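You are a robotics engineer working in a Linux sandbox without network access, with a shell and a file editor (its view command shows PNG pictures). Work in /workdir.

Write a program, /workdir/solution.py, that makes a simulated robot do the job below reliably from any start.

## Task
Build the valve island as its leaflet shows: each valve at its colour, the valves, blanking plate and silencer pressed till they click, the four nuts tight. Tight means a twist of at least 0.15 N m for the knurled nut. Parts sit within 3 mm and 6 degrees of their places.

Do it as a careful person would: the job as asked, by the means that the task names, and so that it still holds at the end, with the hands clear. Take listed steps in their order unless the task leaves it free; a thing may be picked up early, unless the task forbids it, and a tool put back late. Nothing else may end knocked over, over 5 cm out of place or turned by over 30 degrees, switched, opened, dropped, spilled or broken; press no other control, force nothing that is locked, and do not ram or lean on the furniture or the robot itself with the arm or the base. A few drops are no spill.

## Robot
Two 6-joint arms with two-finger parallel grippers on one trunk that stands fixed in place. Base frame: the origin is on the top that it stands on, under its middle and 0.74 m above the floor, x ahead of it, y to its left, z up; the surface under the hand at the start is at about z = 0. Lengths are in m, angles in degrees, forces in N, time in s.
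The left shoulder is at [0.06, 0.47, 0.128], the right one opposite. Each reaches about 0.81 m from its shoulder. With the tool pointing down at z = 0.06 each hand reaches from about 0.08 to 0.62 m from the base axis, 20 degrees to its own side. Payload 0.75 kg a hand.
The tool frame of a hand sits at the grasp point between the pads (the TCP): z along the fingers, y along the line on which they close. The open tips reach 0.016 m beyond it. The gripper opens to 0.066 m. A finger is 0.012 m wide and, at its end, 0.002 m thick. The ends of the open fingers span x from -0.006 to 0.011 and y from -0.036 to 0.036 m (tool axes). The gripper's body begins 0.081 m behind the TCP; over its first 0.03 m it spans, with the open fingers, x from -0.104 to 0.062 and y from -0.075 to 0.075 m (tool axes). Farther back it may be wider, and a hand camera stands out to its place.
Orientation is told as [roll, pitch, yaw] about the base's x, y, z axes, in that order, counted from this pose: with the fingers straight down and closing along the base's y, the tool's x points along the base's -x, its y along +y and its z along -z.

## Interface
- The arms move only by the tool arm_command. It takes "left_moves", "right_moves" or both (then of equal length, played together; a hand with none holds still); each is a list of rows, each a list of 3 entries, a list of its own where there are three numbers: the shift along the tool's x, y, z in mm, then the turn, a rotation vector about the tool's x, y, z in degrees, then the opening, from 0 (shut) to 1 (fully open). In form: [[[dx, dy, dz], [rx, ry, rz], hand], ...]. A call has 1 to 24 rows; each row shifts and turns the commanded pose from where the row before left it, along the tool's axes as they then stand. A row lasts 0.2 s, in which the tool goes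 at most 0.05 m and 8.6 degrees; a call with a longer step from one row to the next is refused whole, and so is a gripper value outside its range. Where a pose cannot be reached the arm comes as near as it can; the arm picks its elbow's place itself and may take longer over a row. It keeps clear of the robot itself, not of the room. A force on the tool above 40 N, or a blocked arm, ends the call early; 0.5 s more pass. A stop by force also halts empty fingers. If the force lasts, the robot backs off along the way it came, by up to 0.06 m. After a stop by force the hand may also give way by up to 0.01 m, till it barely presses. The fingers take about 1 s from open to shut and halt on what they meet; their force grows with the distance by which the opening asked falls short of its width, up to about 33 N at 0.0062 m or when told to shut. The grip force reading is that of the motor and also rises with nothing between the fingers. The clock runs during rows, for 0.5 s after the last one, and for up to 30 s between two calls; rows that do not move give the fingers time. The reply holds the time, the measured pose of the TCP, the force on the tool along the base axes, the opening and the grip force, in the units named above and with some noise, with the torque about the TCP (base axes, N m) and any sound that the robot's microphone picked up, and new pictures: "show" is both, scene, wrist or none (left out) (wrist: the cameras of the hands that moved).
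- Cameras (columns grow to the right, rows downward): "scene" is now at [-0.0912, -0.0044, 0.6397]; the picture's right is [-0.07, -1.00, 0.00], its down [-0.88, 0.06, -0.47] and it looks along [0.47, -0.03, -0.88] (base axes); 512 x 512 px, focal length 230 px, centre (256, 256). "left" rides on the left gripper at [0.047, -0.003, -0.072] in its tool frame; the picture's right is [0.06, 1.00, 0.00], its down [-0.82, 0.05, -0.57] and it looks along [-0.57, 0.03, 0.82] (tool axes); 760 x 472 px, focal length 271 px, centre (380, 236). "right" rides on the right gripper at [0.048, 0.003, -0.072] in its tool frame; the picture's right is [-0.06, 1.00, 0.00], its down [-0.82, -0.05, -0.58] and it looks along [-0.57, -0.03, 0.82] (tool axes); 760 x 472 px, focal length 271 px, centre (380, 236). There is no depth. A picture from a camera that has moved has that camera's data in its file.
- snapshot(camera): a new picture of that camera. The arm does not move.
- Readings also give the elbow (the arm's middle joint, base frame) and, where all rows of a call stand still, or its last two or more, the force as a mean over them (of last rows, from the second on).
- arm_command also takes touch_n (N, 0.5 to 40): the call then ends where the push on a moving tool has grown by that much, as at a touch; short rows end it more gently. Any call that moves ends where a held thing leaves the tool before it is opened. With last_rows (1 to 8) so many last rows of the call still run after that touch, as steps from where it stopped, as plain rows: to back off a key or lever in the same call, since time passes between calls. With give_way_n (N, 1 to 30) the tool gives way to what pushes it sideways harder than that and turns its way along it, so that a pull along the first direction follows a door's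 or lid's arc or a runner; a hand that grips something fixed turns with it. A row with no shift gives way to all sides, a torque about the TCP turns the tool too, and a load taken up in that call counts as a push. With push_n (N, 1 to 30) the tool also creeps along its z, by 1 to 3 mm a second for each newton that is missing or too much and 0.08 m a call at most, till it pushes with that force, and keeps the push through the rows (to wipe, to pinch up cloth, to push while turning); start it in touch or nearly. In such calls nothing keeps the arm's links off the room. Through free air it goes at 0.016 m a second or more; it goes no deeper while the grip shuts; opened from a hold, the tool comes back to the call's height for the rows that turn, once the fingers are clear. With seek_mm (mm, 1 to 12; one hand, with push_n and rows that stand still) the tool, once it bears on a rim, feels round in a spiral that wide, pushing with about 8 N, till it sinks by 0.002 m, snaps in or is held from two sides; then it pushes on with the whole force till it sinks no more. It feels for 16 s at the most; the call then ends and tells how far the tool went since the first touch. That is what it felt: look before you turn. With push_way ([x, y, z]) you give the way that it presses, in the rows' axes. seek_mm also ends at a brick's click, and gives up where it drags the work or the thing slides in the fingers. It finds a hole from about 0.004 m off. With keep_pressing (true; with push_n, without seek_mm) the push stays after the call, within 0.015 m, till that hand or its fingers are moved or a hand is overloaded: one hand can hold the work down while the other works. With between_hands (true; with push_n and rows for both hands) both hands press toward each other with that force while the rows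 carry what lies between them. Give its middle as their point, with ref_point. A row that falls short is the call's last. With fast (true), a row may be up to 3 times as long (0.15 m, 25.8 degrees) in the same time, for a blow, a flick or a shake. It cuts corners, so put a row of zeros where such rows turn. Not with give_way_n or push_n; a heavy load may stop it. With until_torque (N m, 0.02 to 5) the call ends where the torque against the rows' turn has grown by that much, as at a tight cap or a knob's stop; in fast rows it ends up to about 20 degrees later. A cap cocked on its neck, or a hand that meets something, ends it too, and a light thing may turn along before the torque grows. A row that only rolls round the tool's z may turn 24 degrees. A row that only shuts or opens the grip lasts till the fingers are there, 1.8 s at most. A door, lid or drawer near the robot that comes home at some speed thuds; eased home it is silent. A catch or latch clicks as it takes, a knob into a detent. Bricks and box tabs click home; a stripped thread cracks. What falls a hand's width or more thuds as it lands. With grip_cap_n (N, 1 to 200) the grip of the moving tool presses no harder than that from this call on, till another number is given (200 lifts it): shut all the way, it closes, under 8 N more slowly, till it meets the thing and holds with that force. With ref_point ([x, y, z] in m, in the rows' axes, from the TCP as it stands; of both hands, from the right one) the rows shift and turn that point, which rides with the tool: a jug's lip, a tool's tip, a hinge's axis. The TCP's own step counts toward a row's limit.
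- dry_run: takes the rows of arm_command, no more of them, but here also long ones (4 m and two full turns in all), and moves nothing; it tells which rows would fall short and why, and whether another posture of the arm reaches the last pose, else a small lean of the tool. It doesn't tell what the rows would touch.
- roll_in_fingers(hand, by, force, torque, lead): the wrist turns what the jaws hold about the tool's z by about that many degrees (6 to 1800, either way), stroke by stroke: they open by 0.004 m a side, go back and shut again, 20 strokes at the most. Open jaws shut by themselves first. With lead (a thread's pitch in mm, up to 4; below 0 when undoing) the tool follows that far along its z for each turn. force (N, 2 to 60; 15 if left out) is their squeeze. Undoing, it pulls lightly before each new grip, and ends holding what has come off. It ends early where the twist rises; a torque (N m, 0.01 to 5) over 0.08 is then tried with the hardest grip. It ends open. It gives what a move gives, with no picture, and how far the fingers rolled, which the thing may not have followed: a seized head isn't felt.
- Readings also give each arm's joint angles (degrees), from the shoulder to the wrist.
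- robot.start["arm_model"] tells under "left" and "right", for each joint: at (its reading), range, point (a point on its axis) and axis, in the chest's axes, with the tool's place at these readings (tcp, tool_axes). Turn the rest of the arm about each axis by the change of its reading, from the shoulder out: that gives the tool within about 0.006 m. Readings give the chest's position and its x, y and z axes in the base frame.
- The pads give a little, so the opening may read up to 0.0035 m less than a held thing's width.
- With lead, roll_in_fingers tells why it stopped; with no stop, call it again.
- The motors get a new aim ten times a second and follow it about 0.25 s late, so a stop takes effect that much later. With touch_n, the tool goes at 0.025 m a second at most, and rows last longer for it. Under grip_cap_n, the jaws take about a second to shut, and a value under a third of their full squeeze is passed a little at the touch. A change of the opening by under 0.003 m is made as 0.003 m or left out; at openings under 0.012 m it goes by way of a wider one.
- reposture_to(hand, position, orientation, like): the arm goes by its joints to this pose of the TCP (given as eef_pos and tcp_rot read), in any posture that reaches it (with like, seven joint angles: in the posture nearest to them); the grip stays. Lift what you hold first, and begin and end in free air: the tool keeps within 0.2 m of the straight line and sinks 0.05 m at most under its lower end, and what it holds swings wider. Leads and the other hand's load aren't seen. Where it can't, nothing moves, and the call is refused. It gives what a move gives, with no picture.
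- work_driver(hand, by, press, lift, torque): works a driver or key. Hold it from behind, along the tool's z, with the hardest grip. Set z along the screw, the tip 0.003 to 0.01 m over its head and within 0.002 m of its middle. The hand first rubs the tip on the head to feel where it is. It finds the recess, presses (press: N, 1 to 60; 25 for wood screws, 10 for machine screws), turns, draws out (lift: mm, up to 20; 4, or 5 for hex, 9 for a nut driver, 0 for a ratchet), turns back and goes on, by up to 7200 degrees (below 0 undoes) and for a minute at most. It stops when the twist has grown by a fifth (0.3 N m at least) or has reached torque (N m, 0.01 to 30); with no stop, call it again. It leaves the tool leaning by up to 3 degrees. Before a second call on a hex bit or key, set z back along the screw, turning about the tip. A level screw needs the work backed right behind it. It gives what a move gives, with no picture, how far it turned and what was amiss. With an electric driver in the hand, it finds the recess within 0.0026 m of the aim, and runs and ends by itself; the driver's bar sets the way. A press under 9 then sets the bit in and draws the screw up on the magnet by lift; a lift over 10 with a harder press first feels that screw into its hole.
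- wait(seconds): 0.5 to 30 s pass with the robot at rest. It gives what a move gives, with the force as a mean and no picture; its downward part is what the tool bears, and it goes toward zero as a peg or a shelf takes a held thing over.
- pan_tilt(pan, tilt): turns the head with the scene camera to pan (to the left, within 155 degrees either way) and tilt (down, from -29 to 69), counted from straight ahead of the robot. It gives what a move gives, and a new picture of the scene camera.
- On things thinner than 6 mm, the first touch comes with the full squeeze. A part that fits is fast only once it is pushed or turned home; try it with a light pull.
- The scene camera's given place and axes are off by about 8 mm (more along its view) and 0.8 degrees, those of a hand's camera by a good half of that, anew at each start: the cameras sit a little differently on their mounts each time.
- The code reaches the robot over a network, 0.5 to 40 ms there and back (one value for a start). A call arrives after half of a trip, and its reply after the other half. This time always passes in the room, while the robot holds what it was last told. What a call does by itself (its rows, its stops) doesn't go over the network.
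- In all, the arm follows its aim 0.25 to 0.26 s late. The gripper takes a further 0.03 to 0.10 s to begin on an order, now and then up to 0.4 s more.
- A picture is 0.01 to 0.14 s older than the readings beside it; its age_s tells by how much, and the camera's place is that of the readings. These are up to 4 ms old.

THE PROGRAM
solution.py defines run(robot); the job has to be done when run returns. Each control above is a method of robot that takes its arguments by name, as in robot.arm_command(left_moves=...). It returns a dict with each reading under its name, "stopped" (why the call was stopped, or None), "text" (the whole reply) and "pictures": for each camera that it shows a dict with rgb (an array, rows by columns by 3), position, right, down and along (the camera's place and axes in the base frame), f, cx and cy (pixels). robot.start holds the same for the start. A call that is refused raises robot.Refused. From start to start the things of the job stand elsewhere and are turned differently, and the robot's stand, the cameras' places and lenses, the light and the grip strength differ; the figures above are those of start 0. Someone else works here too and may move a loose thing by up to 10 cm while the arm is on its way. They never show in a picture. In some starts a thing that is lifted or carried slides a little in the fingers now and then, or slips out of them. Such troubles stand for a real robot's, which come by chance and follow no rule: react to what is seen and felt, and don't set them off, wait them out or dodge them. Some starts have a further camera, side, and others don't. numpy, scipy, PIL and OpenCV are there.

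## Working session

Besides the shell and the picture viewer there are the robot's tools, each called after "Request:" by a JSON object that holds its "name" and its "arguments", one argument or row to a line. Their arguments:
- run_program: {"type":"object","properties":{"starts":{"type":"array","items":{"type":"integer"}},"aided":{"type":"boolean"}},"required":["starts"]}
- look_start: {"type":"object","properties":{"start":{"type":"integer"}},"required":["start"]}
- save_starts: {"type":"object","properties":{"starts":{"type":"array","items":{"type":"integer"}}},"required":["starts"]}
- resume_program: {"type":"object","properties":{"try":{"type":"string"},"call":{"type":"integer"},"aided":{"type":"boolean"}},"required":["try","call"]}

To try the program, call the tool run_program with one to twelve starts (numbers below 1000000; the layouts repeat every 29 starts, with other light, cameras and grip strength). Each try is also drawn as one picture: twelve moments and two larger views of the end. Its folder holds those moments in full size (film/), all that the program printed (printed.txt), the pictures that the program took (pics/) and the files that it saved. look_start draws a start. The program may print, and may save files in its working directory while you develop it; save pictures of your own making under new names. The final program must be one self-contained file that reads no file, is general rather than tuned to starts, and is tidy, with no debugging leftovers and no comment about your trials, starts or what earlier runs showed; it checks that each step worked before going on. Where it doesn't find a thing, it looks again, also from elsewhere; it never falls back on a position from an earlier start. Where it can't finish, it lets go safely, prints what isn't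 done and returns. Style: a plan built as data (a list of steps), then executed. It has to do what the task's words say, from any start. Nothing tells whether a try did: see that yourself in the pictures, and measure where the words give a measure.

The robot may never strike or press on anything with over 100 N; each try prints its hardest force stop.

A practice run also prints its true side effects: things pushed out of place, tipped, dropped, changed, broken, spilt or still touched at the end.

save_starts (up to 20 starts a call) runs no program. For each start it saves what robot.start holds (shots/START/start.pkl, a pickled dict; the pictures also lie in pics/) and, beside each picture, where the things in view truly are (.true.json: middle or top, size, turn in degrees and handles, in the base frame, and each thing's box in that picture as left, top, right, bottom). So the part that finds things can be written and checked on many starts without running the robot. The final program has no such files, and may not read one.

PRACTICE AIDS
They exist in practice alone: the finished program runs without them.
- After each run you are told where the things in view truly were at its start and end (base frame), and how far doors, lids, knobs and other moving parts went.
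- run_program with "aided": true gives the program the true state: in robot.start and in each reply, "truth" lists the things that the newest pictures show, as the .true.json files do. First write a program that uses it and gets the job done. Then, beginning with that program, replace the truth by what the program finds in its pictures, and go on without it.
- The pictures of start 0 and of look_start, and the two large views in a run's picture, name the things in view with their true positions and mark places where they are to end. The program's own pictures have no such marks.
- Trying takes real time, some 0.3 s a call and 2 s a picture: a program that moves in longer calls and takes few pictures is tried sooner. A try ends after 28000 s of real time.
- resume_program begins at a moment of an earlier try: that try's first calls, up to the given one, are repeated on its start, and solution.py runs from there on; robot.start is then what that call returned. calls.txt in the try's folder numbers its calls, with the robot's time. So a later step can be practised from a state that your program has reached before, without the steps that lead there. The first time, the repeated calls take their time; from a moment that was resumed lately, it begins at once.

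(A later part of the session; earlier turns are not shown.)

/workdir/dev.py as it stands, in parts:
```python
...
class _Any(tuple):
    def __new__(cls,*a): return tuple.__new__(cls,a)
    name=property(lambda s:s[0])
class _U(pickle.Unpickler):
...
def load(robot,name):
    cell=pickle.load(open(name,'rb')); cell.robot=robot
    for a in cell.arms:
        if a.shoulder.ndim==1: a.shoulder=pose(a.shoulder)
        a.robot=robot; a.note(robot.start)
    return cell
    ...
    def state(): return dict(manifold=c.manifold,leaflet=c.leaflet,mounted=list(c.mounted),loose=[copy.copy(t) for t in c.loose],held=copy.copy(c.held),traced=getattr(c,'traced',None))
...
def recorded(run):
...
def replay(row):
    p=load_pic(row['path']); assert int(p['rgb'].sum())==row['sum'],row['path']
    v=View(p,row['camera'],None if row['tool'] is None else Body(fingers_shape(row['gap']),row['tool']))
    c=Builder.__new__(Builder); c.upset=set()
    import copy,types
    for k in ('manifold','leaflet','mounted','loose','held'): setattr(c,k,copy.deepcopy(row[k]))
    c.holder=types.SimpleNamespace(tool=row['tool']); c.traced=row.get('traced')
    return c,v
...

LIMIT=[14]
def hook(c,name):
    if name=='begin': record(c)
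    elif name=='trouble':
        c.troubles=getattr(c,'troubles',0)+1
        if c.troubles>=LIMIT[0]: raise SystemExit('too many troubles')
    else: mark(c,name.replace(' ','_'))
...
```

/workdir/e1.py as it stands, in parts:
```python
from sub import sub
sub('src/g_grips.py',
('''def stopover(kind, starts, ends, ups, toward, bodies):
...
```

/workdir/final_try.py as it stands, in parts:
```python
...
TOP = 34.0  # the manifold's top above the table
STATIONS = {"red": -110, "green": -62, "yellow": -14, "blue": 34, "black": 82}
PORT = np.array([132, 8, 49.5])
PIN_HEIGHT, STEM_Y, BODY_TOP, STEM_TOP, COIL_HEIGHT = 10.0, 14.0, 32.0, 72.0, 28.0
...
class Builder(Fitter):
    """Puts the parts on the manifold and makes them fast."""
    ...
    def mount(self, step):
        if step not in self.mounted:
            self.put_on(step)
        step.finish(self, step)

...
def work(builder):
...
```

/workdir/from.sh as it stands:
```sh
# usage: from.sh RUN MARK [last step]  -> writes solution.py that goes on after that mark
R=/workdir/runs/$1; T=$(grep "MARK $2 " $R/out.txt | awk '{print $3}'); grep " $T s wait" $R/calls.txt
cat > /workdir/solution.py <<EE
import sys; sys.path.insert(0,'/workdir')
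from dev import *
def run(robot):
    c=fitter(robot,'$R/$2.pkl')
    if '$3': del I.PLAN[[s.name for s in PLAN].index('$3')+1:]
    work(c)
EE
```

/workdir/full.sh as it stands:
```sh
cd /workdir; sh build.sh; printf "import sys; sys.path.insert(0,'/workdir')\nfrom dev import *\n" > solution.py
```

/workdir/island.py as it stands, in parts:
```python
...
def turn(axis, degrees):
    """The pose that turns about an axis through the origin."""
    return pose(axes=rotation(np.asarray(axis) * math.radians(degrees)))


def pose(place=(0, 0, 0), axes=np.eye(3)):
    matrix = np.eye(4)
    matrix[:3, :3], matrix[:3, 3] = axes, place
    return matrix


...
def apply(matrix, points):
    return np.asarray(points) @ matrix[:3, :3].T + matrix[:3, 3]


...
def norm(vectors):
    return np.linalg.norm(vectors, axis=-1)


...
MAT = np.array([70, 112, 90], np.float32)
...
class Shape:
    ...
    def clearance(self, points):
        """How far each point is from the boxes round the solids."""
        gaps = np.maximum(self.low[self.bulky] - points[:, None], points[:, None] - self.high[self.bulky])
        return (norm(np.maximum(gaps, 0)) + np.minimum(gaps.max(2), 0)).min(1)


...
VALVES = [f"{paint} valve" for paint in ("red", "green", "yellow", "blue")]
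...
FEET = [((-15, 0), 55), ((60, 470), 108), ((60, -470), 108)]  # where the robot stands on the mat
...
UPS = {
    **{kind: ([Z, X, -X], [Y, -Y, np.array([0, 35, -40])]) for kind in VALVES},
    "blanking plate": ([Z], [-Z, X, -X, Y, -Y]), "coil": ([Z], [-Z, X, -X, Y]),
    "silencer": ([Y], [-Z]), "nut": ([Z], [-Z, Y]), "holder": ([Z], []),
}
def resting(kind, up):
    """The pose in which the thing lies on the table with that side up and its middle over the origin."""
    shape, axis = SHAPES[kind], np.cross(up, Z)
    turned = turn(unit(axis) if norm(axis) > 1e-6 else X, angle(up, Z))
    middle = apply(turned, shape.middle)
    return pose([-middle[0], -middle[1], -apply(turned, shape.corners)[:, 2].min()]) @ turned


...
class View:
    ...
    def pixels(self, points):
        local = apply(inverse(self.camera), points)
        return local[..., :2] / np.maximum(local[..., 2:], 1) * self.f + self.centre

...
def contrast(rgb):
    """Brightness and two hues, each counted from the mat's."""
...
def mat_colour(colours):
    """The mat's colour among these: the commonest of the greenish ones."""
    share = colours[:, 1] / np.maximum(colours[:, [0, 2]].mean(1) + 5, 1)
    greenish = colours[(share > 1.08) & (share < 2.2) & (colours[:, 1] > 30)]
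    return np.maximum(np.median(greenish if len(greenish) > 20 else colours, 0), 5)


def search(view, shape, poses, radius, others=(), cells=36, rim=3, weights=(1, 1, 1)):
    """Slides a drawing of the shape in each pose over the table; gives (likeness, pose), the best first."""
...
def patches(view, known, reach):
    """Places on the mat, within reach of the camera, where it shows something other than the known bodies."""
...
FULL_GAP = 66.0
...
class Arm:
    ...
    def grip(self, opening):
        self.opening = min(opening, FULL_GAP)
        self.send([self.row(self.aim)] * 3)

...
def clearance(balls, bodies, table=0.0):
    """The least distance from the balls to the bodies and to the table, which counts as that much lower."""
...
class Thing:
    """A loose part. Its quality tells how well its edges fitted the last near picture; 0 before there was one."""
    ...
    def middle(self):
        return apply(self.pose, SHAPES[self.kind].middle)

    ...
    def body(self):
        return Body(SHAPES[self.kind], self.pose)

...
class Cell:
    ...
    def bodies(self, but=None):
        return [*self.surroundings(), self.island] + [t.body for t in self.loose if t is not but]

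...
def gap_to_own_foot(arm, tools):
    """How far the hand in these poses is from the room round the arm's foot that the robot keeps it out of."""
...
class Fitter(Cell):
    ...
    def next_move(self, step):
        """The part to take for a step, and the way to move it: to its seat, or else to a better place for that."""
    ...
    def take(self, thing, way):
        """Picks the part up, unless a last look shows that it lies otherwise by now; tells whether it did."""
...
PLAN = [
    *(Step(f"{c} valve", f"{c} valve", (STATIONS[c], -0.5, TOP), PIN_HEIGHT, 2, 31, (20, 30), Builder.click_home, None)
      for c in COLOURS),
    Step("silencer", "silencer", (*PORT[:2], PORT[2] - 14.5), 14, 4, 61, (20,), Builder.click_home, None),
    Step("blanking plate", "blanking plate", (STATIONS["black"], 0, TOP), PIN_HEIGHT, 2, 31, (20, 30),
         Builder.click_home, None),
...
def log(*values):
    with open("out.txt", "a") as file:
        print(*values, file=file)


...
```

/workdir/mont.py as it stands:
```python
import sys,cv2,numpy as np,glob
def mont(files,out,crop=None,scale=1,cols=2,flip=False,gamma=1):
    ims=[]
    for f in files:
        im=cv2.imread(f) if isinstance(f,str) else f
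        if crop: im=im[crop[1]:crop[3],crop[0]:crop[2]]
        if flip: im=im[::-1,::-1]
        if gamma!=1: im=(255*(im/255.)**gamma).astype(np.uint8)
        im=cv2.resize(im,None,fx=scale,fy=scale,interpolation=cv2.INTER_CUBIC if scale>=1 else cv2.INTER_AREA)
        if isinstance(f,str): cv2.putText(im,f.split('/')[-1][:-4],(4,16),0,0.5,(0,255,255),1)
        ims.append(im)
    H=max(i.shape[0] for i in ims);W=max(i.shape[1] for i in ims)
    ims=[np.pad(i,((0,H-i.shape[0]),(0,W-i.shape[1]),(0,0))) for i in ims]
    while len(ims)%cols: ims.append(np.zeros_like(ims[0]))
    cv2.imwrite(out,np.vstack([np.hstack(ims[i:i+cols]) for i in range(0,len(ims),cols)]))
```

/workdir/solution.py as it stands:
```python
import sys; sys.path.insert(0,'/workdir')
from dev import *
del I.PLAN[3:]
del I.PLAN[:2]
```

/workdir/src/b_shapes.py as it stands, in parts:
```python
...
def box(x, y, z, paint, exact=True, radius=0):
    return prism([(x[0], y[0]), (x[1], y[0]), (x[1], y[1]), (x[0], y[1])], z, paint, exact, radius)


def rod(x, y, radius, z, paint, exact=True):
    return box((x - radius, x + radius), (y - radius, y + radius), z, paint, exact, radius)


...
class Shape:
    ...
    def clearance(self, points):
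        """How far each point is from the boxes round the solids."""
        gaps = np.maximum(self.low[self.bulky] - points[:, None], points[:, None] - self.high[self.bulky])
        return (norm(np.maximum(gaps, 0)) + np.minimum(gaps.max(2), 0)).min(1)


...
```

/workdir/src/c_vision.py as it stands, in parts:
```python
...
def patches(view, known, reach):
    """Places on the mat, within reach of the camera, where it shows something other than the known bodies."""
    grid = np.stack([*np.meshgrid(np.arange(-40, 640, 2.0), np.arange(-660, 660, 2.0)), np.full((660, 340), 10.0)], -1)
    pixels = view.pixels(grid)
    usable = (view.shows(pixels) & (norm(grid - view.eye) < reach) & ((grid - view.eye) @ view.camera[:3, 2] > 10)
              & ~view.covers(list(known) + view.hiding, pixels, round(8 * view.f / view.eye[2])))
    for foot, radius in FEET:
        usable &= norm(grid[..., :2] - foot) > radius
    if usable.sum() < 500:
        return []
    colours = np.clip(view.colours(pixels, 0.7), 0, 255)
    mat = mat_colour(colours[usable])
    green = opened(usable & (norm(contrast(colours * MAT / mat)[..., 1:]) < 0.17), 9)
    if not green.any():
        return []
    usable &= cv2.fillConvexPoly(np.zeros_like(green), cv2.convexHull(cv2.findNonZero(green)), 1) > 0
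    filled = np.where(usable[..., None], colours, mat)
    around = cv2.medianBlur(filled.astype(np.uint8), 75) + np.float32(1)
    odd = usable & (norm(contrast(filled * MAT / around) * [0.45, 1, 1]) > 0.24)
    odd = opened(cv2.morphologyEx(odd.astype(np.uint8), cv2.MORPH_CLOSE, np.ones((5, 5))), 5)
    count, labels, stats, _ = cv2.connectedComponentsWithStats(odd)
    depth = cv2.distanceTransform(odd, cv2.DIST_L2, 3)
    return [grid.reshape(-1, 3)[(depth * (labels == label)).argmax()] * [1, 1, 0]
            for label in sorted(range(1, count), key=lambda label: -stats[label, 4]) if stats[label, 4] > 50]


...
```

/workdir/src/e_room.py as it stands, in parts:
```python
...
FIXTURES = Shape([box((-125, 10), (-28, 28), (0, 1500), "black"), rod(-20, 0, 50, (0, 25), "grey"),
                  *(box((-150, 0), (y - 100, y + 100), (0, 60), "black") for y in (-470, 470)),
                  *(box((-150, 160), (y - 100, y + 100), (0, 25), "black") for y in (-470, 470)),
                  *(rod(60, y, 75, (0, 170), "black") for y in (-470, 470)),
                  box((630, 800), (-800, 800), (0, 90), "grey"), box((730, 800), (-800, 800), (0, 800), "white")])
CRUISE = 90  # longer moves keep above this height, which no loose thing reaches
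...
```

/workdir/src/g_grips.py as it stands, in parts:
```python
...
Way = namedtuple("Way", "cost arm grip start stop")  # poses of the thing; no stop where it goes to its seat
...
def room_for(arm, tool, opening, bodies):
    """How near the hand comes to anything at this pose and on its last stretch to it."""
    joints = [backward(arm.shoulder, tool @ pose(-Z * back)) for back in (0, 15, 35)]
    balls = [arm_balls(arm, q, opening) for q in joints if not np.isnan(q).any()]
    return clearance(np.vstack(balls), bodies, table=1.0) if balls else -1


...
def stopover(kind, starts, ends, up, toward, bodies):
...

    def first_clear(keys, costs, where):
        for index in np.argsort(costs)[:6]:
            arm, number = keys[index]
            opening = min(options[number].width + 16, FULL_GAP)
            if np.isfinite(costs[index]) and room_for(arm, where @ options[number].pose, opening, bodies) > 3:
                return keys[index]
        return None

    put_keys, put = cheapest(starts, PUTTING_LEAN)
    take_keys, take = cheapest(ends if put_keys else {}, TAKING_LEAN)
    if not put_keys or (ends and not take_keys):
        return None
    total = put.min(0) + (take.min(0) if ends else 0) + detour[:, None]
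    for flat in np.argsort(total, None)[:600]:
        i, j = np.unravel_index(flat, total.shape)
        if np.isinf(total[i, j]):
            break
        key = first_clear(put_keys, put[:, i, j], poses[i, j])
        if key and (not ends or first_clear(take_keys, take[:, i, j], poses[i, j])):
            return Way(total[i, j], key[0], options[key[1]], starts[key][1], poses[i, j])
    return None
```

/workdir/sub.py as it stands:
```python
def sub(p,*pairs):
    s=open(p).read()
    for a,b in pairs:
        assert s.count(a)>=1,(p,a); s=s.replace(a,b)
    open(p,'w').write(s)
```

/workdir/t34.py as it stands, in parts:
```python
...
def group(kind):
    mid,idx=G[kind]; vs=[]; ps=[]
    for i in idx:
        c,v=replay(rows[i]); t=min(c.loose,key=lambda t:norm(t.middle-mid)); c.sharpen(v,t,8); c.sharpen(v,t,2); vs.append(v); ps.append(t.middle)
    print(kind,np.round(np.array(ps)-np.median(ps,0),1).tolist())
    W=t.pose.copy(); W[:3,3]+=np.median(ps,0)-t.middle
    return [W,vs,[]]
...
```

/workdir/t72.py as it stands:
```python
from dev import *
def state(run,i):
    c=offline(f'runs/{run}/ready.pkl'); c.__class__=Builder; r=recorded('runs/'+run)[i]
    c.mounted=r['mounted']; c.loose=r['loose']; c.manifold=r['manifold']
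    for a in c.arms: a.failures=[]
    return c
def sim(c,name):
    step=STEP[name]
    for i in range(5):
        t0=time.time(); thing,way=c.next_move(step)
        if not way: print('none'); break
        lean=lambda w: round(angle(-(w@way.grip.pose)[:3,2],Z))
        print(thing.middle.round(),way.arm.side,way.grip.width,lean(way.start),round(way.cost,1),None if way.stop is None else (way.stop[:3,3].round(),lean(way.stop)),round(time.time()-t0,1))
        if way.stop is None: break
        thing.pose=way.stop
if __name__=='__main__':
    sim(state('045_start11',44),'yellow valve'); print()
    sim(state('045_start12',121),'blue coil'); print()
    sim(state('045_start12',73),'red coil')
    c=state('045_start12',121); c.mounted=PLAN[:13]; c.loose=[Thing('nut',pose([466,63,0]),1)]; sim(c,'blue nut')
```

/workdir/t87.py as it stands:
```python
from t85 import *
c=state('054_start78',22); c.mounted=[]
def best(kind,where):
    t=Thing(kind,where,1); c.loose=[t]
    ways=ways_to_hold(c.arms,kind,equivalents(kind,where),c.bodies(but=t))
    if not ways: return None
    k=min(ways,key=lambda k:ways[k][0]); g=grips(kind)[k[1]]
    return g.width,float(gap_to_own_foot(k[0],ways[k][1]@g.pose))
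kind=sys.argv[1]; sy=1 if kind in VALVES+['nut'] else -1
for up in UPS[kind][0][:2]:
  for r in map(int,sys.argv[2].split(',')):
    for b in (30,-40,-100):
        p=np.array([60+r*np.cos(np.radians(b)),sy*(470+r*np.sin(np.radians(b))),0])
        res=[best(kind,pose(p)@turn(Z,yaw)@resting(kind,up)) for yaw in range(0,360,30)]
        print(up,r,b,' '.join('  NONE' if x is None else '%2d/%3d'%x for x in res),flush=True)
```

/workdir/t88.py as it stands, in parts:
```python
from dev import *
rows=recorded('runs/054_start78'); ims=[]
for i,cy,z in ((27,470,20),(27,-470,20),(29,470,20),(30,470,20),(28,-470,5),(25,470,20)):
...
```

View /workdir/v/a.png

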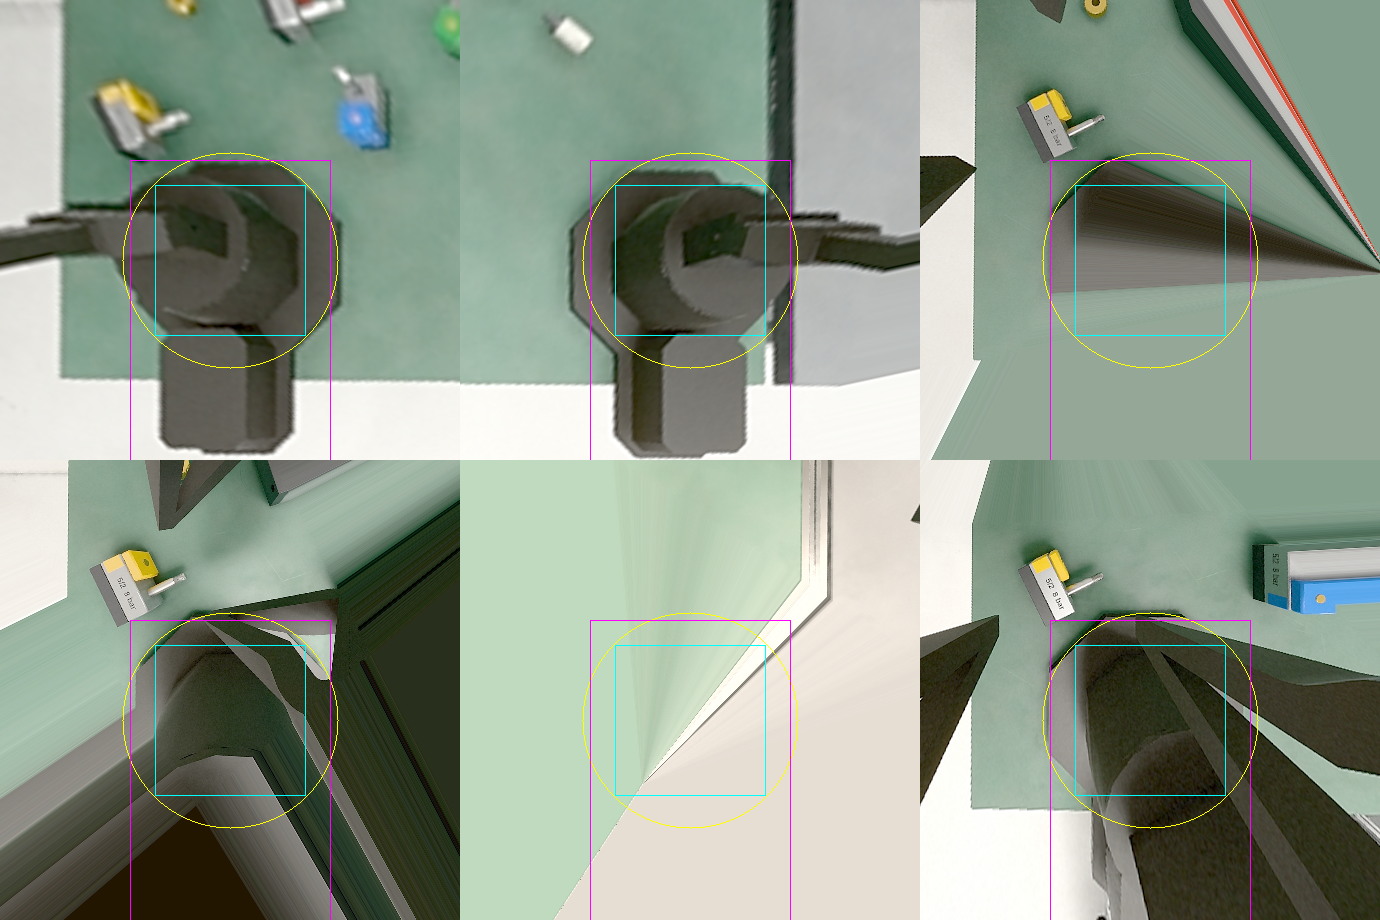

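View /workdir/v/b.png

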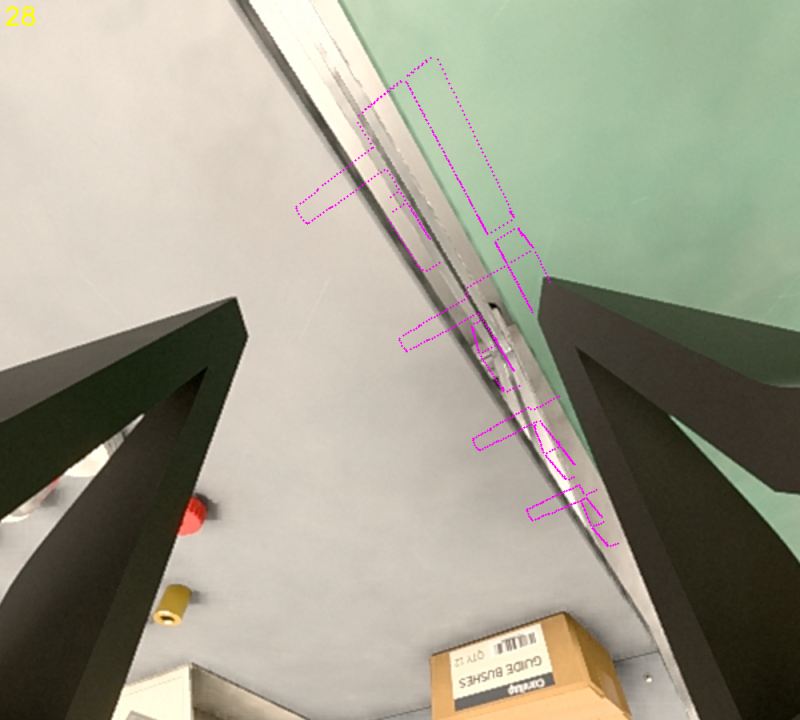

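```bash
cd /workdir && cat > t89.py <<'E'
from dev import *
rows=recorded('runs/054_start78')
for i in (20,21,24,27,28,29): print(i,rows[i]['side'],[(t.kind.split()[0],*t.middle.round()[:2].astype(int).tolist()) for t in rows[i]['loose']])
c,v=replay(rows[27]); c.loose=[]
grid = np.stack([*np.meshgrid(np.arange(-40, 640, 2.0), np.arange(-660, 660, 2.0)), np.full((660, 340), 10.0)], -1)
colours=np.clip(v.colours(v.pixels(grid),.7),0,255); mat=mat_colour(colours.reshape(-1,3)); print(mat)
k=contrast(colours*MAT/mat); green=norm(k[...,1:])<.17
im=colours.astype(np.uint8)[...,::-1].copy()
for p in patches(v,c.bodies(),1100): cv2.circle(im,(int((p[0]+40)/2),int((p[1]+660)/2)),3,(255,0,255),-1)
out=np.hstack([im,np.repeat(green[...,None],3,2).astype(np.uint8)*255,np.repeat(np.clip(128+100*k[...,:1],0,255),3,2).astype(np.uint8)])
cv2.imwrite('v/a.png',out)
E
python t89.py
```

```text
20 right []
21 scene []
24 scene [('blue', 339, -597), ('red', 325, 402), ('blue', 209, 333), ('green', 298, 236), ('coil', 93, -6), ('holder', 371, -298), ('blanking', 511, -279), ('coil', 507, -399), ('coil', 336, -173), ('coil', 243, -39), ('nut', 326, 525), ('nut', 544, 340), ('silencer', 297, -350), ('nut', 436, 310), ('nut', 377, 228), ('blue', 417, -597), ('blue', 223, -595), ('blue', 495, -597), ('blue', 288, -599), ('yellow', 201, 555)]
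27 scene [('blue', 336, -597), ('red', 324, 400), ('blue', 209, 333), ('green', 298, 236), ('coil', 94, -4), ('holder', 371, -298), ('blanking', 511, -281), ('coil', 507, -399), ('coil', 336, -173), ('coil', 243, -39), ('nut', 326, 525), ('nut', 544, 340), ('silencer', 299, -351), ('nut', 377, 228), ('nut', 436, 310), ('blue', 416, -597), ('blue', 225, -598), ('blue', 493, -597), ('blue', 291, -599), ('yellow', 201, 556)]
28 right [('blue', 336, -597), ('red', 325, 400), ('yellow', 206, 559), ('blue', 208, 336), ('green', 298, 236), ('holder', 371, -298), ('coil', 93, -6), ('blanking', 511, -279), ('coil', 507, -399), ('coil', 336, -173), ('coil', 243, -39), ('nut', 326, 525), ('nut', 544, 340), ('silencer', 297, -350), ('nut', 436, 310), ('nut', 377, 228), ('blue', 413, -597), ('yellow', 261, -598), ('blue', 491, -597)]
29 left [('blue', 336, -597), ('red', 325, 400), ('yellow', 206, 559), ('blue', 208, 336), ('green', 298, 236), ('holder', 371, -298), ('coil', 93, -6), ('blanking', 511, -279), ('coil', 507, -399), ('coil', 336, -173), ('coil', 243, -39), ('nut', 326, 525), ('nut', 544, 340), ('silencer', 297, -350), ('nut', 436, 310), ('nut', 377, 228), ('blue', 413, -597), ('blue', 491, -597), ('blanking', 281, -595)]
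[ 71.4  104.65  83.1 ]
```

View /workdir/v/a.png

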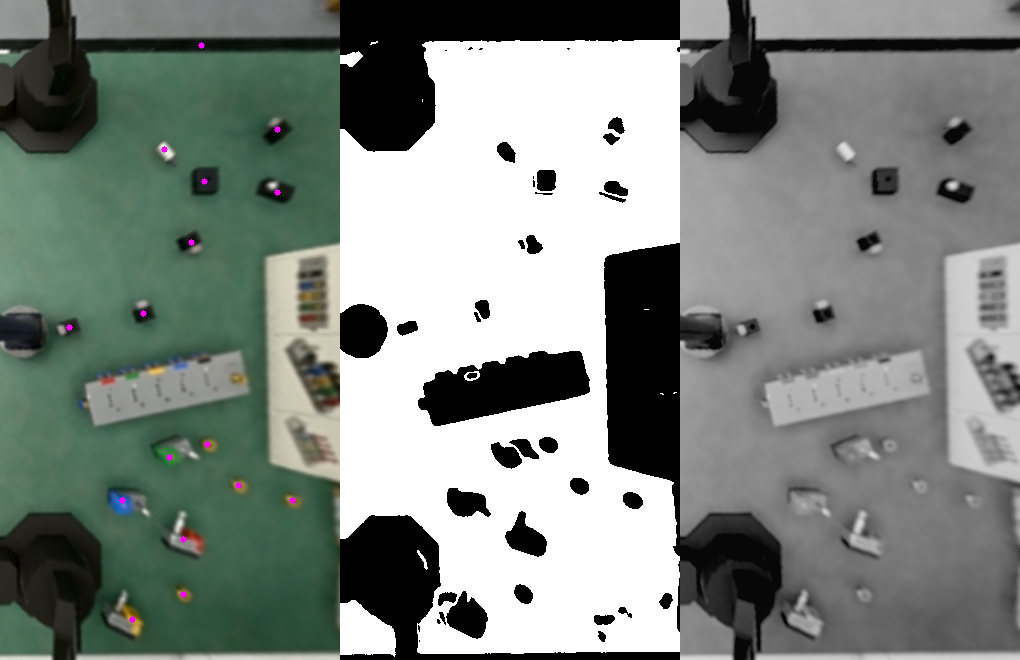

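```bash
cd /workdir && python - <<'E'
from sub import sub
sub('src/c_vision.py',('''(norm(contrast(colours * MAT / mat)[..., 1:]) < 0.17), 9)''','''(norm(contrast(colours * MAT / mat) * [0.25, 1, 1]) < 0.18), 9)'''))
sub('src/b_shapes.py',('''        """How far each point is from the boxes round the solids."""
        gaps = np.maximum(self.low[self.bulky] - points[:, None], points[:, None] - self.high[self.bulky])
''','''        """How far each point is from the rods, and from the boxes round the other solids."""
        gaps = np.maximum(self.low[self.bulky] - points[:, None], points[:, None] - self.high[self.bulky])
        rods = self.bulky & (self.radii > 0)
        gaps[:, rods[self.bulky], 0] = norm(points[:, None, :2] - self.centres[rods, :2]) - self.radii[rods]
        gaps[:, rods[self.bulky], 1] = -1e3
'''))
sub('src/e_room.py',('''                  *(box((-150, 0), (y - 100, y + 100), (0, 60), "black") for y in (-470, 470)),
                  *(box((-150, 160), (y - 100, y + 100), (0, 25), "black") for y in (-470, 470)),
                  *(rod(60, y, 75, (0, 170), "black") for y in (-470, 470)),
''','''                  *(box((-150, 0), (y - 65, y + 65), (0, 80), "black") for y in (-470, 470)),
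                  *(rod(60, y, radius, (0, z), "black") for y in (-470, 470) for radius, z in ((106, 25), (80, 170))),
'''))
E
sh build.sh; python t89.py | tail -1; python t87.py coil 130,145 > /tmp/c.txt & python t87.py "red valve" 150; wait; cat /tmp/c.txt; ls t*.py | tr '\n' ' '
```

```text
[ 71.4  104.65  83.1 ]
[0. 0. 1.] 150 30  9/ 17  9/ 28  9/ 14 30/ 13 30/ 22 30/ 14  9/ 14  9/ 28  9/ 17 30/ 13 30/ 22 30/ 14
[0. 0. 1.] 150 -40 30/  9 30/ 21 30/ 22 30/ 15  9/ 19  9/ 24  9/ 14 30/ 21 30/ 22 30/ 15  9/ 20  9/ 27
[0. 0. 1.] 150 -100 30/ 21 30/ 15  9/ 19  9/ 23  9/ 14 30/ 21 30/ 22 30/ 15  9/ 20  9/ 26 30/  9 30/ 21
[1. 0. 0.] 150 30 60/ 26 60/ 25 60/ 25 41/ 30 41/ 24 41/ 19  9/ 29  9/ 45  9/ 28  9/ 19 41/ 12 41/ 14
[1. 0. 0.] 150 -40 60/ 19 41/ 28 41/ 22  9/ 12  9/ 36  9/ 43  9/ 20  9/ 18 41/ 13 60/ 23 60/ 24 60/ 24
[1. 0. 0.] 150 -100 41/ 21  9/ 12  9/ 36  9/ 42  9/ 19  9/ 18 41/ 13 60/ 23 60/ 24 60/ 24 60/ 18 41/ 27
[0. 0. 1.] 130 30 40/  1 28/  7 28/ 13 28/  7 40/  2 40/ 12 40/  1 28/ -3 28/ 11 28/ -3 40/  2 40/ 12
[0. 0. 1.] 130 -40 40/ -3 40/ 10 40/  6 28/  1 28/ 13 28/ 11 28/ -3 40/ 10 40/  6 28/ -3 28/  4 28/  0
[0. 0. 1.] 130 -100 28/  5 28/  0 40/ -3 40/  9 40/  5 28/  1 28/ 13 28/ 11 28/ -3 40/  9 40/  5 28/ -3
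[0. 0. 1.] 145 30 40/ 16 28/ 14 28/ 17 28/ 14 40/ 16 40/ 14 40/ 16 28/ 11 28/ 13 28/ 10 40/ 16 40/ 14
[0. 0. 1.] 145 -40 40/ 11 40/ 13 40/ 14 28/ 16 28/ 16 28/ 17 28/ 10 40/ 13 40/ 14 28/  5 28/ 13 28/ 10
[0. 0. 1.] 145 -100 28/ 13 28/ 10 40/ 10 40/ 13 40/ 14 28/ 15 28/ 16 28/ 17 28/ 10 40/ 13 40/ 14 28/  5
t1.py t10.py t11.py t12.py t13.py t14.py t15.py t16.py t17.py t18.py t19.py t2.py t20.py t21.py t22.py t23.py t24.py t25.py t26.py t27.py t28.py t29.py t3.py t30.py t31.py t32.py t33.py t34.py t35.py t36.py t37.py t38.py t4.py t40.py t41.py t42.py t43.py t44.py t45.py t46.py t47.py t48.py t49.py t5.py t50.py t51.py t52.py t53.py t54.py t55.py t56.py t57.py t58.py t59.py t6.py t60.py t61.py t62.py t63.py t64.py t65.py t66.py t67.py t68.py t69.py t7.py t70.py t71.py t72.py t73.py t74.py t75.py t76.py t77.py t78.py t79.py t8.py t80.py t81.py t82.py t83.py t84.py t85.py t86.py t87.py t88.py t89.py t9.py 
```

View /workdir/v/a.png

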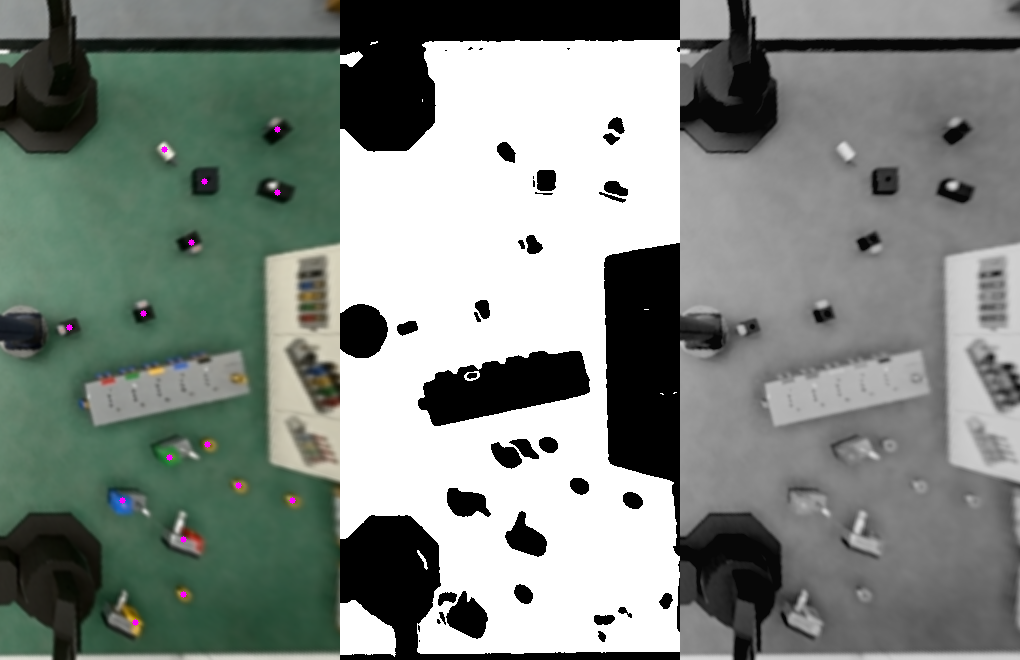

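```bash
cd /workdir && cat > t90.py <<'E'
from t85 import *
import glob,json
def truth(n):
    f=[f for f in glob.glob('shots/*/pics/*scene.true.json') if int(f.split('/')[1])%29==n][0]
    j=json.load(open(f)); return j if isinstance(j,list) else j.get('things') or j.get('truth')
KIND={'solenoid coil':'coil','knurled nut':'nut','silencer holder':'holder'}
def layout(c,n,rng,jitter):
    c.loose=[]; c.mounted=[]; L=truth(n); c.leaflet=pose([520,0,0])@turn(Z,-90)
    for t in L:
        p=np.array(t['centre'])*1000*[1,1,0]
        if t['name']=='valve manifold': c.manifold=pose(p)@turn(Z,t['yaw']+rng.uniform(-1,1)*jitter); c.manifold=c.manifold@pose([5,3,0])
        if 'leaflet' in t['name']: c.leaflet=pose(p)@turn(Z,t['yaw'])@pose([0,-70,0])
    for t in L:
        k=KIND.get(t['name'],t['name'])
        if k not in UPS: continue
        p=np.array(t['centre'])*1000
        for i in range(200):
            up=UPS[k][0][0] if k not in VALVES or p[2]>30 else X*rng.choice([-1,1])
            q=p*[1,1,0]+np.r_[rng.uniform(-1,1,2)*jitter*(1+i/30),0]*(k!='holder')
            th=Thing(k,pose(q)@turn(Z,rng.uniform(0,360))@resting(k,up),1); P=apply(th.pose,th.body.shape.corners)
            foot=min(norm(q[:2]-f) for f,_ in FEET[1:])
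            if clearance(np.c_[P,np.zeros(len(P))],c.bodies(),np.inf)>6 and foot>(163 if k in VALVES else 143): break
        c.loose.append(th)
def play(c):
    notes=[]; moves=0
    for step in PLAN:
        for i in range(6):
            try: thing,way=c.next_move(step)
            except Trouble as e: notes.append(f'{step.name}: {e}'); break
            if not way: notes.append(f'{step.name}: NONE {[t.middle.round()[:2].tolist() for t in c.loose if t.kind==step.kind]}'); break
            moves+=1
            g=[float(gap_to_own_foot(way.arm,w@way.grip.pose)) for w in (way.start,way.stop) if w is not None]
            if min(g)<6: notes.append(f'{step.name}: gap {min(g):.0f} at {thing.middle.round()[:2]} cost {way.cost:.0f}')
            if way.stop is None: c.loose.remove(thing); break
            thing.pose=way.stop
        else: notes.append(step.name+': LOOP')
        c.mounted.append(step)
    return moves,notes
if __name__=='__main__':
    c=state('054_start78',22)
    for seed in range(int(sys.argv[1]),int(sys.argv[2])):
        layout(c,seed%29,np.random.default_rng(seed),20); t0=time.time(); print(seed,*play(c),'%.0fs'%(time.time()-t0),flush=True)
E
python - <<'E'
import json,glob
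f=sorted(glob.glob('/workdir/shots/*/pics/*scene.true.json'))[3]; j=json.load(open(f)); L=j if isinstance(j,list) else j.get('things') or j.get('truth')
print([(t['name'],t['centre'],t.get('yaw')) for t in L if 'leaflet' in t['name'] or 'manifold' in t['name']],f)
E
cp island.py /tmp/island_t90.py; nohup python t90.py 0 87 > t90.out 2>&1 &
cd /workdir; grep "MARK ready" runs/054_start78/out.txt; sh from.sh 054_start78 ready "yellow valve"; sed -i "s/^    work(c)/    del I.PLAN[:2]; work(c)/" solution.py
```

```text
[('valve manifold', [0.228, -0.113, 0.025], 89.0), ('valve island leaflet', [0.585, -0.047, 0.133], -90.0)] /workdir/shots/11/pics/000_scene.true.json
MARK ready 133.0
54 133.0 s wait
```

Request:
{"name": "resume_program", "arguments": {
  "try": "054_start78",
  "call": 54
}}

```text
start 78: the program ran to its end; ended at 237 s after 75 calls; force stops 0; side effects: none; picture: runs/055_start78/film.png
truly, at the start (base frame, m): valve manifold middle [0.278, 0.11, 0.025], turned -12.0 degrees; solenoid coil middle [0.247, -0.04, 0.014], turned 160.0 degrees; solenoid coil middle [0.095, -0.008, 0.014], turned 69.0 degrees; solenoid coil middle [0.52, -0.405, 0.014], turned 137.0 degrees; solenoid coil middle [0.344, -0.176, 0.014], turned -28.0 degrees; red valve middle [0.325, 0.402, 0.015], turned 151.0 degrees; knurled nut middle [0.379, 0.23, 0.007], turned -83.0 degrees; green valve middle [0.3, 0.236, 0.036], turned -112.0 degrees; knurled nut middle [0.44, 0.312, 0.007], turned 59.0 degrees; yellow valve middle [0.204, 0.556, 0.015], turned 159.0 degrees; knurled nut middle [0.547, 0.342, 0.007], turned -164.0 degrees; blue valve middle [0.209, 0.334, 0.036], turned -89.0 degrees; knurled nut middle [0.325, 0.527, 0.007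], turned 0.0 degrees; silencer middle [0.306, -0.358, 0.009], turned -128.0 degrees; blanking plate middle [0.522, -0.285, 0.01], turned -70.0 degrees; silencer holder middle [0.38, -0.305, 0.009], turned -90.0 degrees
truly, at the end (base frame, m): valve manifold middle [0.278, 0.11, 0.025], turned -12.0 degrees; solenoid coil middle [0.247, -0.04, 0.014], turned 160.0 degrees; solenoid coil middle [0.095, -0.008, 0.014], turned 69.0 degrees; solenoid coil middle [0.52, -0.405, 0.014], turned 137.0 degrees; solenoid coil middle [0.344, -0.176, 0.014], turned -28.0 degrees; red valve middle [0.325, 0.402, 0.015], turned 151.0 degrees; green valve middle [0.3, 0.236, 0.036], turned -112.0 degrees; yellow valve middle [0.27, 0.115, 0.07], turned -11.0 degrees; blue valve middle [0.209, 0.334, 0.036], turned -89.0 degrees; knurled nut middle [0.325, 0.527, 0.007], turned 0.0 degrees; silencer middle [0.306, -0.358, 0.009], turned -128.0 degrees; blanking plate middle [0.522, -0.285, 0.01], turned -70.0 degrees; silencer holder middle [0.38, -0.305, 0.009], turned -90.0 degrees; pad middle [0.28, -0.83, 0.031], turned -90.0 degrees
```

```bash
cd /workdir && sh show.sh 055_start78; cat t90.out; grep -h -B3 -A8 "held thing left\|don't hold\|can't be made out" runs/0[3-5]*/out.txt | grep -c TROUBLE
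```

```text
STEP yellow valve
#0 identify [206 559 0] yellow valve [201 555 15] [1 8.9] 0.87
move yellow valve [201 555 15] left 50.6 41 lean 0 [61 287 15]
#2 near 0.77 [0.3 -0.2 -0.2 0 -0.3 -0.2]
#3 gripped 0.66 189 [-1.1 -0.4 0.2 -0.5 1.5 0.5]
#4 held 0.95 278 [0 0 0 0 -0.1 -0.1]
move yellow valve [94 275 15] left 19.8 9 lean 45 [70 275 0]
#5 identify [208 204 0] silencer [164 236 9] [0 0] 0.0
#6 near 0.69 [0.4 0.1 0.7 0.2 -0.6 -0.1]
#7 gripped 0.71 219 [-0.1 0.7 -2.6 1.1 -0.3 -0.4]
#8 held 0.91 323 [-0.1 0 0 0 0 0]
move yellow valve [70 274 36] left 0.0 30 lean 0 None
#9 identify [102 294 0] green valve [64 301 36] [0 0.1] 0.12
#10 near 0.49 [0.1 0.2 -0.1 0.3 0 -0.3]
#11 gripped 0.52 86 [0.4 0.2 -0.1 0.6 -0.6 -0.9]
#12 held 0.85 197 [0 0 0 0 0.1 0] island 0.81 212 [0.1 0.4 0.1 0 0 -0.1] rel [-2.1 0.9 28.1 0.2 0.4 0.1]
#13 held 0.85 199 [0 0 0.1 0 0.1 0] island 0.81 201 [0.3 0.4 0.3 0 0 -0.1] rel [-0.3 0.7 16.9 0.3 0.2 0.1]
 entry [-0.5 0.1 13.9 0 -0.2 -0.3]
 down yellow valve [0.9 0.1 0.9 -0.2 -0.2 0]
 ! 227.5 | heard: snap ([266.0, 115.2, 67.2], [2.3, -4.2, 27.7], 29.2)
 pressed 20 [2.3 -4.2 27.7] 1 [266 115.2 67.2]
MARK yellow_valve 233.1
0 20 [] 20s
1 21 ['yellow valve: gap -13 at [191. 332.] cost 47'] 21s
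2 16 ['blue nut: NONE []'] 16s
3 20 [] 18s
4 20 [] 20s
5 21 [] 18s
6 19 [] 18s
7 21 ['blue nut: NONE []'] 18s
8 20 [] 20s
9 23 [] 25s
10 20 [] 16s
11 18 [] 17s
12 19 [] 23s
44
```

```bash
cd /workdir && python - <<'E'
from sub import sub
sub('src/g_grips.py',('''    def first_clear(keys, costs, where):
        for index in np.argsort(costs)[:6]:
            arm, number = keys[index]
            opening = min(options[number].width + 16, FULL_GAP)
            if np.isfinite(costs[index]) and room_for(arm, where @ options[number].pose, opening, bodies) > 3:
                return keys[index]
        return None
''','''    def first_clear(keys, costs, where):
        """The cheapest arm and grip that have room at this pose, and their cost."""
        for index in np.argsort(costs)[:6]:
            arm, number = keys[index]
            opening = min(options[number].width + 16, FULL_GAP)
            if np.isfinite(costs[index]) and room_for(arm, where @ options[number].pose, opening, bodies) > 3:
                return keys[index], costs[index]
        return None, np.inf
'''),
('''    for flat in np.argsort(total, None)[:600]:
        i, j = np.unravel_index(flat, total.shape)
        if np.isinf(total[i, j]):
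            break
        key = first_clear(put_keys, put[:, i, j], poses[i, j])
        if key and (not ends or first_clear(take_keys, take[:, i, j], poses[i, j])):
            return Way(total[i, j], key[0], options[key[1]], starts[key][1], poses[i, j])
    return None
''','''    best, least = None, np.inf
    for flat in np.argsort(total, None)[:600]:
        i, j = np.unravel_index(flat, total.shape)
        if total[i, j] >= least - 3:
            break
        key, cost = first_clear(put_keys, put[:, i, j], poses[i, j])
        cost += detour[i] + (first_clear(take_keys, take[:, i, j], poses[i, j])[1] if key and ends else 0)
        if cost < least:
            best, least = Way(cost, key[0], options[key[1]], starts[key][1], poses[i, j]), cost
    return best
'''))
E
sh build.sh; python t90.py 1 2; python - <<'E'
import glob,re
for f in sorted(glob.glob('/workdir/runs/0[3-5]*/out.txt')):
    L=[l.rstrip() for l in open(f) if not re.match(r'#view|\s+(miss|sank|lowered)',l)]
    for i,l in enumerate(L):
        if l.startswith('TROUBLE') and re.search("held thing|don't hold|made out",l):
            prev=[x for x in L[:i] if x.startswith('move')][-1:]; nxt=[x for x in L[i:] if x.startswith('move')][:1]
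            stage=[x.split()[0] for x in L[max(i-6,0):i]]
            k=[j for j,x in enumerate(L[:i]) if x.startswith('move')][-1]
            since=' '.join(x.split()[0] for x in L[k+1:i] if not x.strip().startswith(('identify','!')))
            g=lambda x:re.sub(r' +',' ',x[0][5:]).split(' left')[0].split(' right')[0] if x else ''
            print(f.split('/')[3][:3],f.split('/')[3][9:],re.search("held thing|don't hold|made out",l).group(0),'|',g(prev),'->',g(nxt),'|',since[:60])
E
```

```text
1 21 ['yellow valve: gap -0 at [191. 332.] cost 48'] 22s
039 1 made out | blue valve [ 60. 146. 15.] -> blue valve [266. -98. 36.] | near gripped slid? held island rel slid? held island rel pus
039 1 don't hold | nut [ 86. -305. 7.] -> nut [ 275. -149. 7.] | near gripped held island rel held island rel push stroke str
039 4 made out | red valve [275. 267. 15.] -> red valve [191. -68. 15.] | near gripped slid? held
039 4 held thing | nut [ 220. -149. 7.] -> nut [484. 386. 7.] | near gripped
039 4 held thing | nut [ 217. -153. 7.] -> nut [ 241. -259. 7.] | near gripped
039 6 made out | blue valve [144. 225. 15.] -> blue valve [247. 74. 36.] | near gripped held island rel held island rel push push slid?
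039 6 don't hold | silencer [ 227. -333. 9.] -> silencer [ 227. -332. 9.] | near refused refused refused refused
039 6 don't hold | silencer [ 227. -332. 9.] -> silencer [ 229. -355. 9.] | near refused refused refused refused
039 6 made out | silencer [ 229. -355. 9.] -> silencer [ 226. -333. 9.] | near gripped
039 6 don't hold | silencer [ 226. -333. 9.] -> silencer [ 248. -353. 9.] | near refused refused refused refused
039 6 made out | silencer [ 248. -353. 9.] -> silencer [ 243. -331. 9.] | near gripped
039 6 don't hold | nut [234. 293. 7.] -> nut [514. 212. 7.] | near gripped held island rel held island rel push stroke str
039 6 don't hold | nut [271. 32. 7.] ->  | near gripped slid? held island rel slid? held island rel hel
039 7 don't hold | coil [ 215. -458. 14.] -> coil [ 215. -458. 14.] | near refused refused refused refused
039 7 don't hold | coil [ 215. -458. 14.] -> coil [ 215. -459. 14.] | near refused refused refused refused
039 7 don't hold | coil [ 215. -459. 14.] -> coil [ 215. -458. 14.] | near refused refused refused refused
039 7 don't hold | coil [ 215. -458. 14.] -> coil [ 215. -458. 14.] | near refused refused refused refused
039 7 don't hold | coil [ 215. -458. 14.] -> coil [ 215. -458. 14.] | near refused refused refused refused
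039 7 don't hold | coil [ 215. -458. 14.] -> nut [362. 471. 7.] | near refused refused refused refused
044 6 held thing | green valve [197. 84. 15.] -> green valve [221. 83. 15.] | near gripped
045 12 held thing | coil [186. -25. 14.] -> coil [166. -26. 14.] | near gripped
045 6 made out | coil [ 128. -156. 13.] -> coil [171. -96. 14.] | near gripped slid? held
045 6 made out | nut [455. 412. 7.] -> nut [235. 292. 7.] | near gripped held island rel held island rel entry down isla
045 6 made out | nut [455. 412. 7.] -> nut [235. 292. 7.] | near gripped held island rel held island rel entry down isla
045 6 made out | nut [455. 412. 7.] -> nut [235. 292. 7.] | near gripped held island rel held island rel entry down isla
045 6 made out | nut [455. 412. 7.] -> nut [235. 292. 7.] | near gripped held island rel held island rel entry down isla
045 6 made out | nut [455. 412. 7.] -> nut [235. 292. 7.] | near gripped held island rel held island rel entry down isla
045 6 made out | nut [455. 412. 7.] -> nut [235. 292. 7.] | near gripped held island rel held island rel entry down isla
045 6 made out | nut [235. 292. 7.] ->  | near gripped held island rel held island rel entry down isla
045 9 made out | green valve [216. 152. 15.] -> green valve [219. 126. 15.] | near gripped slid? held
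045 9 held thing | blue valve [221. 100. 36.] -> blue valve [316. 74. 15.] | near gripped
045 9 don't hold | nut [400. 145. 7.] -> nut [459. 326. 7.] | near gripped
046 12 held thing | coil [186. -25. 14.] -> coil [185. 79. 14.] | near gripped
046 12 held thing | coil [197. 47. 14.] -> coil [158. 40. 14.] | near gripped
046 12 held thing | nut [467. 64. 7.] -> nut [477. 284. 7.] | near gripped
046 14 made out | silencer [ 319. -380. 9.] -> silencer [ 303. -365. 9.] | near gripped
046 15 held thing | blue valve [145. 249. 36.] -> blue valve [185. 248. 36.] | near gripped
050 61 held thing | red valve [170. 23. 36.] -> red valve [146. 28. 36.] | near gripped
050 61 held thing | red valve [146. 28. 36.] -> red valve [148. 60. 15.] | near gripped
050 63 don't hold | blanking plate [ 419. -197. 10.] -> blanking plate [ 424. -197. 10.] | near gripped
051 71 made out | yellow valve [276. 341. 15.] -> yellow valve [220. 46. 36.] | near gripped slid? held
051 71 held thing | nut [355. 253. 7.] -> nut [335. 142. 7.] | near gripped
051 71 held thing | nut [335. 142. 7.] -> nut [512. 311. 7.] | near gripped
051 75 made out | yellow valve [235. 463. 15.] -> yellow valve [180. 248. 36.] | near gripped slid? held
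```

```bash
cd /workdir && sleep 420; cat t90.out | grep -v "\[\] [0-9]*s$" | sed "s/'blue nut: NONE \[\]'//"; wc -l t90.out
```

```text
1 21 ['yellow valve: gap -13 at [191. 332.] cost 47'] 21s
2 16 [] 16s
7 21 [] 18s
31 17 [] 19s
35 19 ['blue valve: gap 0 at [131. 278.] cost 37'] 19s
36 17 ['silencer: NONE [[336.0, -398.0]]', ] 16s
41 t90.out
```

```bash
cd /workdir && pkill -f t90.py; cat > src/j_run.py <<'E'


# ---------------------------------------------------------------- the plan

# stage: the leaflet's number for the step; seat: the part's place on the manifold; depth: how far above it the part
# begins to engage; rest: how far above it the part stops without force; lean: how far the hand may lean there;
# presses: the forces to try before letting go; finish: what makes the part fast; after: the step that it stands on.
Step = namedtuple("Step", "stage name kind seat depth rest lean presses finish after")
COLOURS = ("red", "green", "yellow", "blue")
PLAN = [
    *(Step(1, f"{c} valve", f"{c} valve", (STATIONS[c], -0.5, TOP), PIN_HEIGHT, 2, 31, (20, 30),
           Builder.click_home, None) for c in COLOURS),
    Step(2, "silencer", "silencer", (*PORT[:2], PORT[2] - 14.5), 14, 4, 61, (20,), Builder.click_home, None),
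    Step(2, "blanking plate", "blanking plate", (STATIONS["black"], 0, TOP), PIN_HEIGHT, 2, 31, (20, 30),
         Builder.click_home, None),
    *(Step(3, f"{c} coil", "coil", (STATIONS[c], STEM_Y, TOP + BODY_TOP), STEM_TOP - BODY_TOP, 0, 31, (),
           Builder.align, f"{c} valve") for c in COLOURS),
    *(Step(4, f"{c} nut", "nut", (STATIONS[c], STEM_Y, TOP + BODY_TOP + COIL_HEIGHT), 12, 7.5, 16, (),
           Builder.fasten, f"{c} coil") for c in COLOURS),
]
TRIES, ROUNDS = 4, 2  # a step that fails so often in a row gets another round after the others of its stage


def attempt(builder, name, action, restore, kind=None):
    """Repeats the action, restoring order before each new try, till it works; tells whether it did."""
    for count in range(TRIES):
        try:
            if count:
                restore()
            action()
            return True
        except (Trouble, builder.robot.Refused) as trouble:
            builder.upset.add(kind)
            print(f"{name}: {trouble}")
            log("TROUBLE", name, trouble)
            hook(builder, "trouble")
    return False


def work_through(builder, plan):
    for _, stage in itertools.groupby(plan, lambda step: step.stage):
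        for step in list(stage) * ROUNDS:
            if step not in builder.done and step.after in [None, *(done.name for done in builder.done)]:
                log("STEP", step.name)
                if attempt(builder, step.name, lambda: builder.mount(step), builder.recover, step.kind):
                    builder.done.append(step)
                else:
                    attempt(builder, "clearing the hands", builder.recover, builder.free_hands)
                hook(builder, step.name)


def run(robot):
    builder = Builder(robot)
    hook(builder, "begin")
    if attempt(builder, "getting ready", builder.prepare, builder.start_over):
        hook(builder, "ready")
        work_through(builder, PLAN)
    attempt(builder, "clearing the hands", builder.overview, builder.free_hands)
    for step in PLAN:
        if step not in builder.done:
            print("Not done:", step.name)
E
python - <<'E'
from sub import sub
sub('dev.py',("name=property(lambda s:s[0])","name=property(lambda s:s[0] if isinstance(s[0],str) else s[1])"),
("LIMIT=[14]","def work(c):\n    work_through(c,I.PLAN); attempt(c,'clearing the hands',c.overview,c.free_hands); print('left:',[s.name for s in I.PLAN if s not in c.done])\nLIMIT=[14]"))
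E
sh full.sh; python strip.py final_try.py; python t90.py 3 4; ls start0/pics
```

```text
2104 lines; 0 over 120
3 20 [] 18s
000_left.json
000_left.png
000_right.json
000_right.png
000_scene.json
000_scene.png
```

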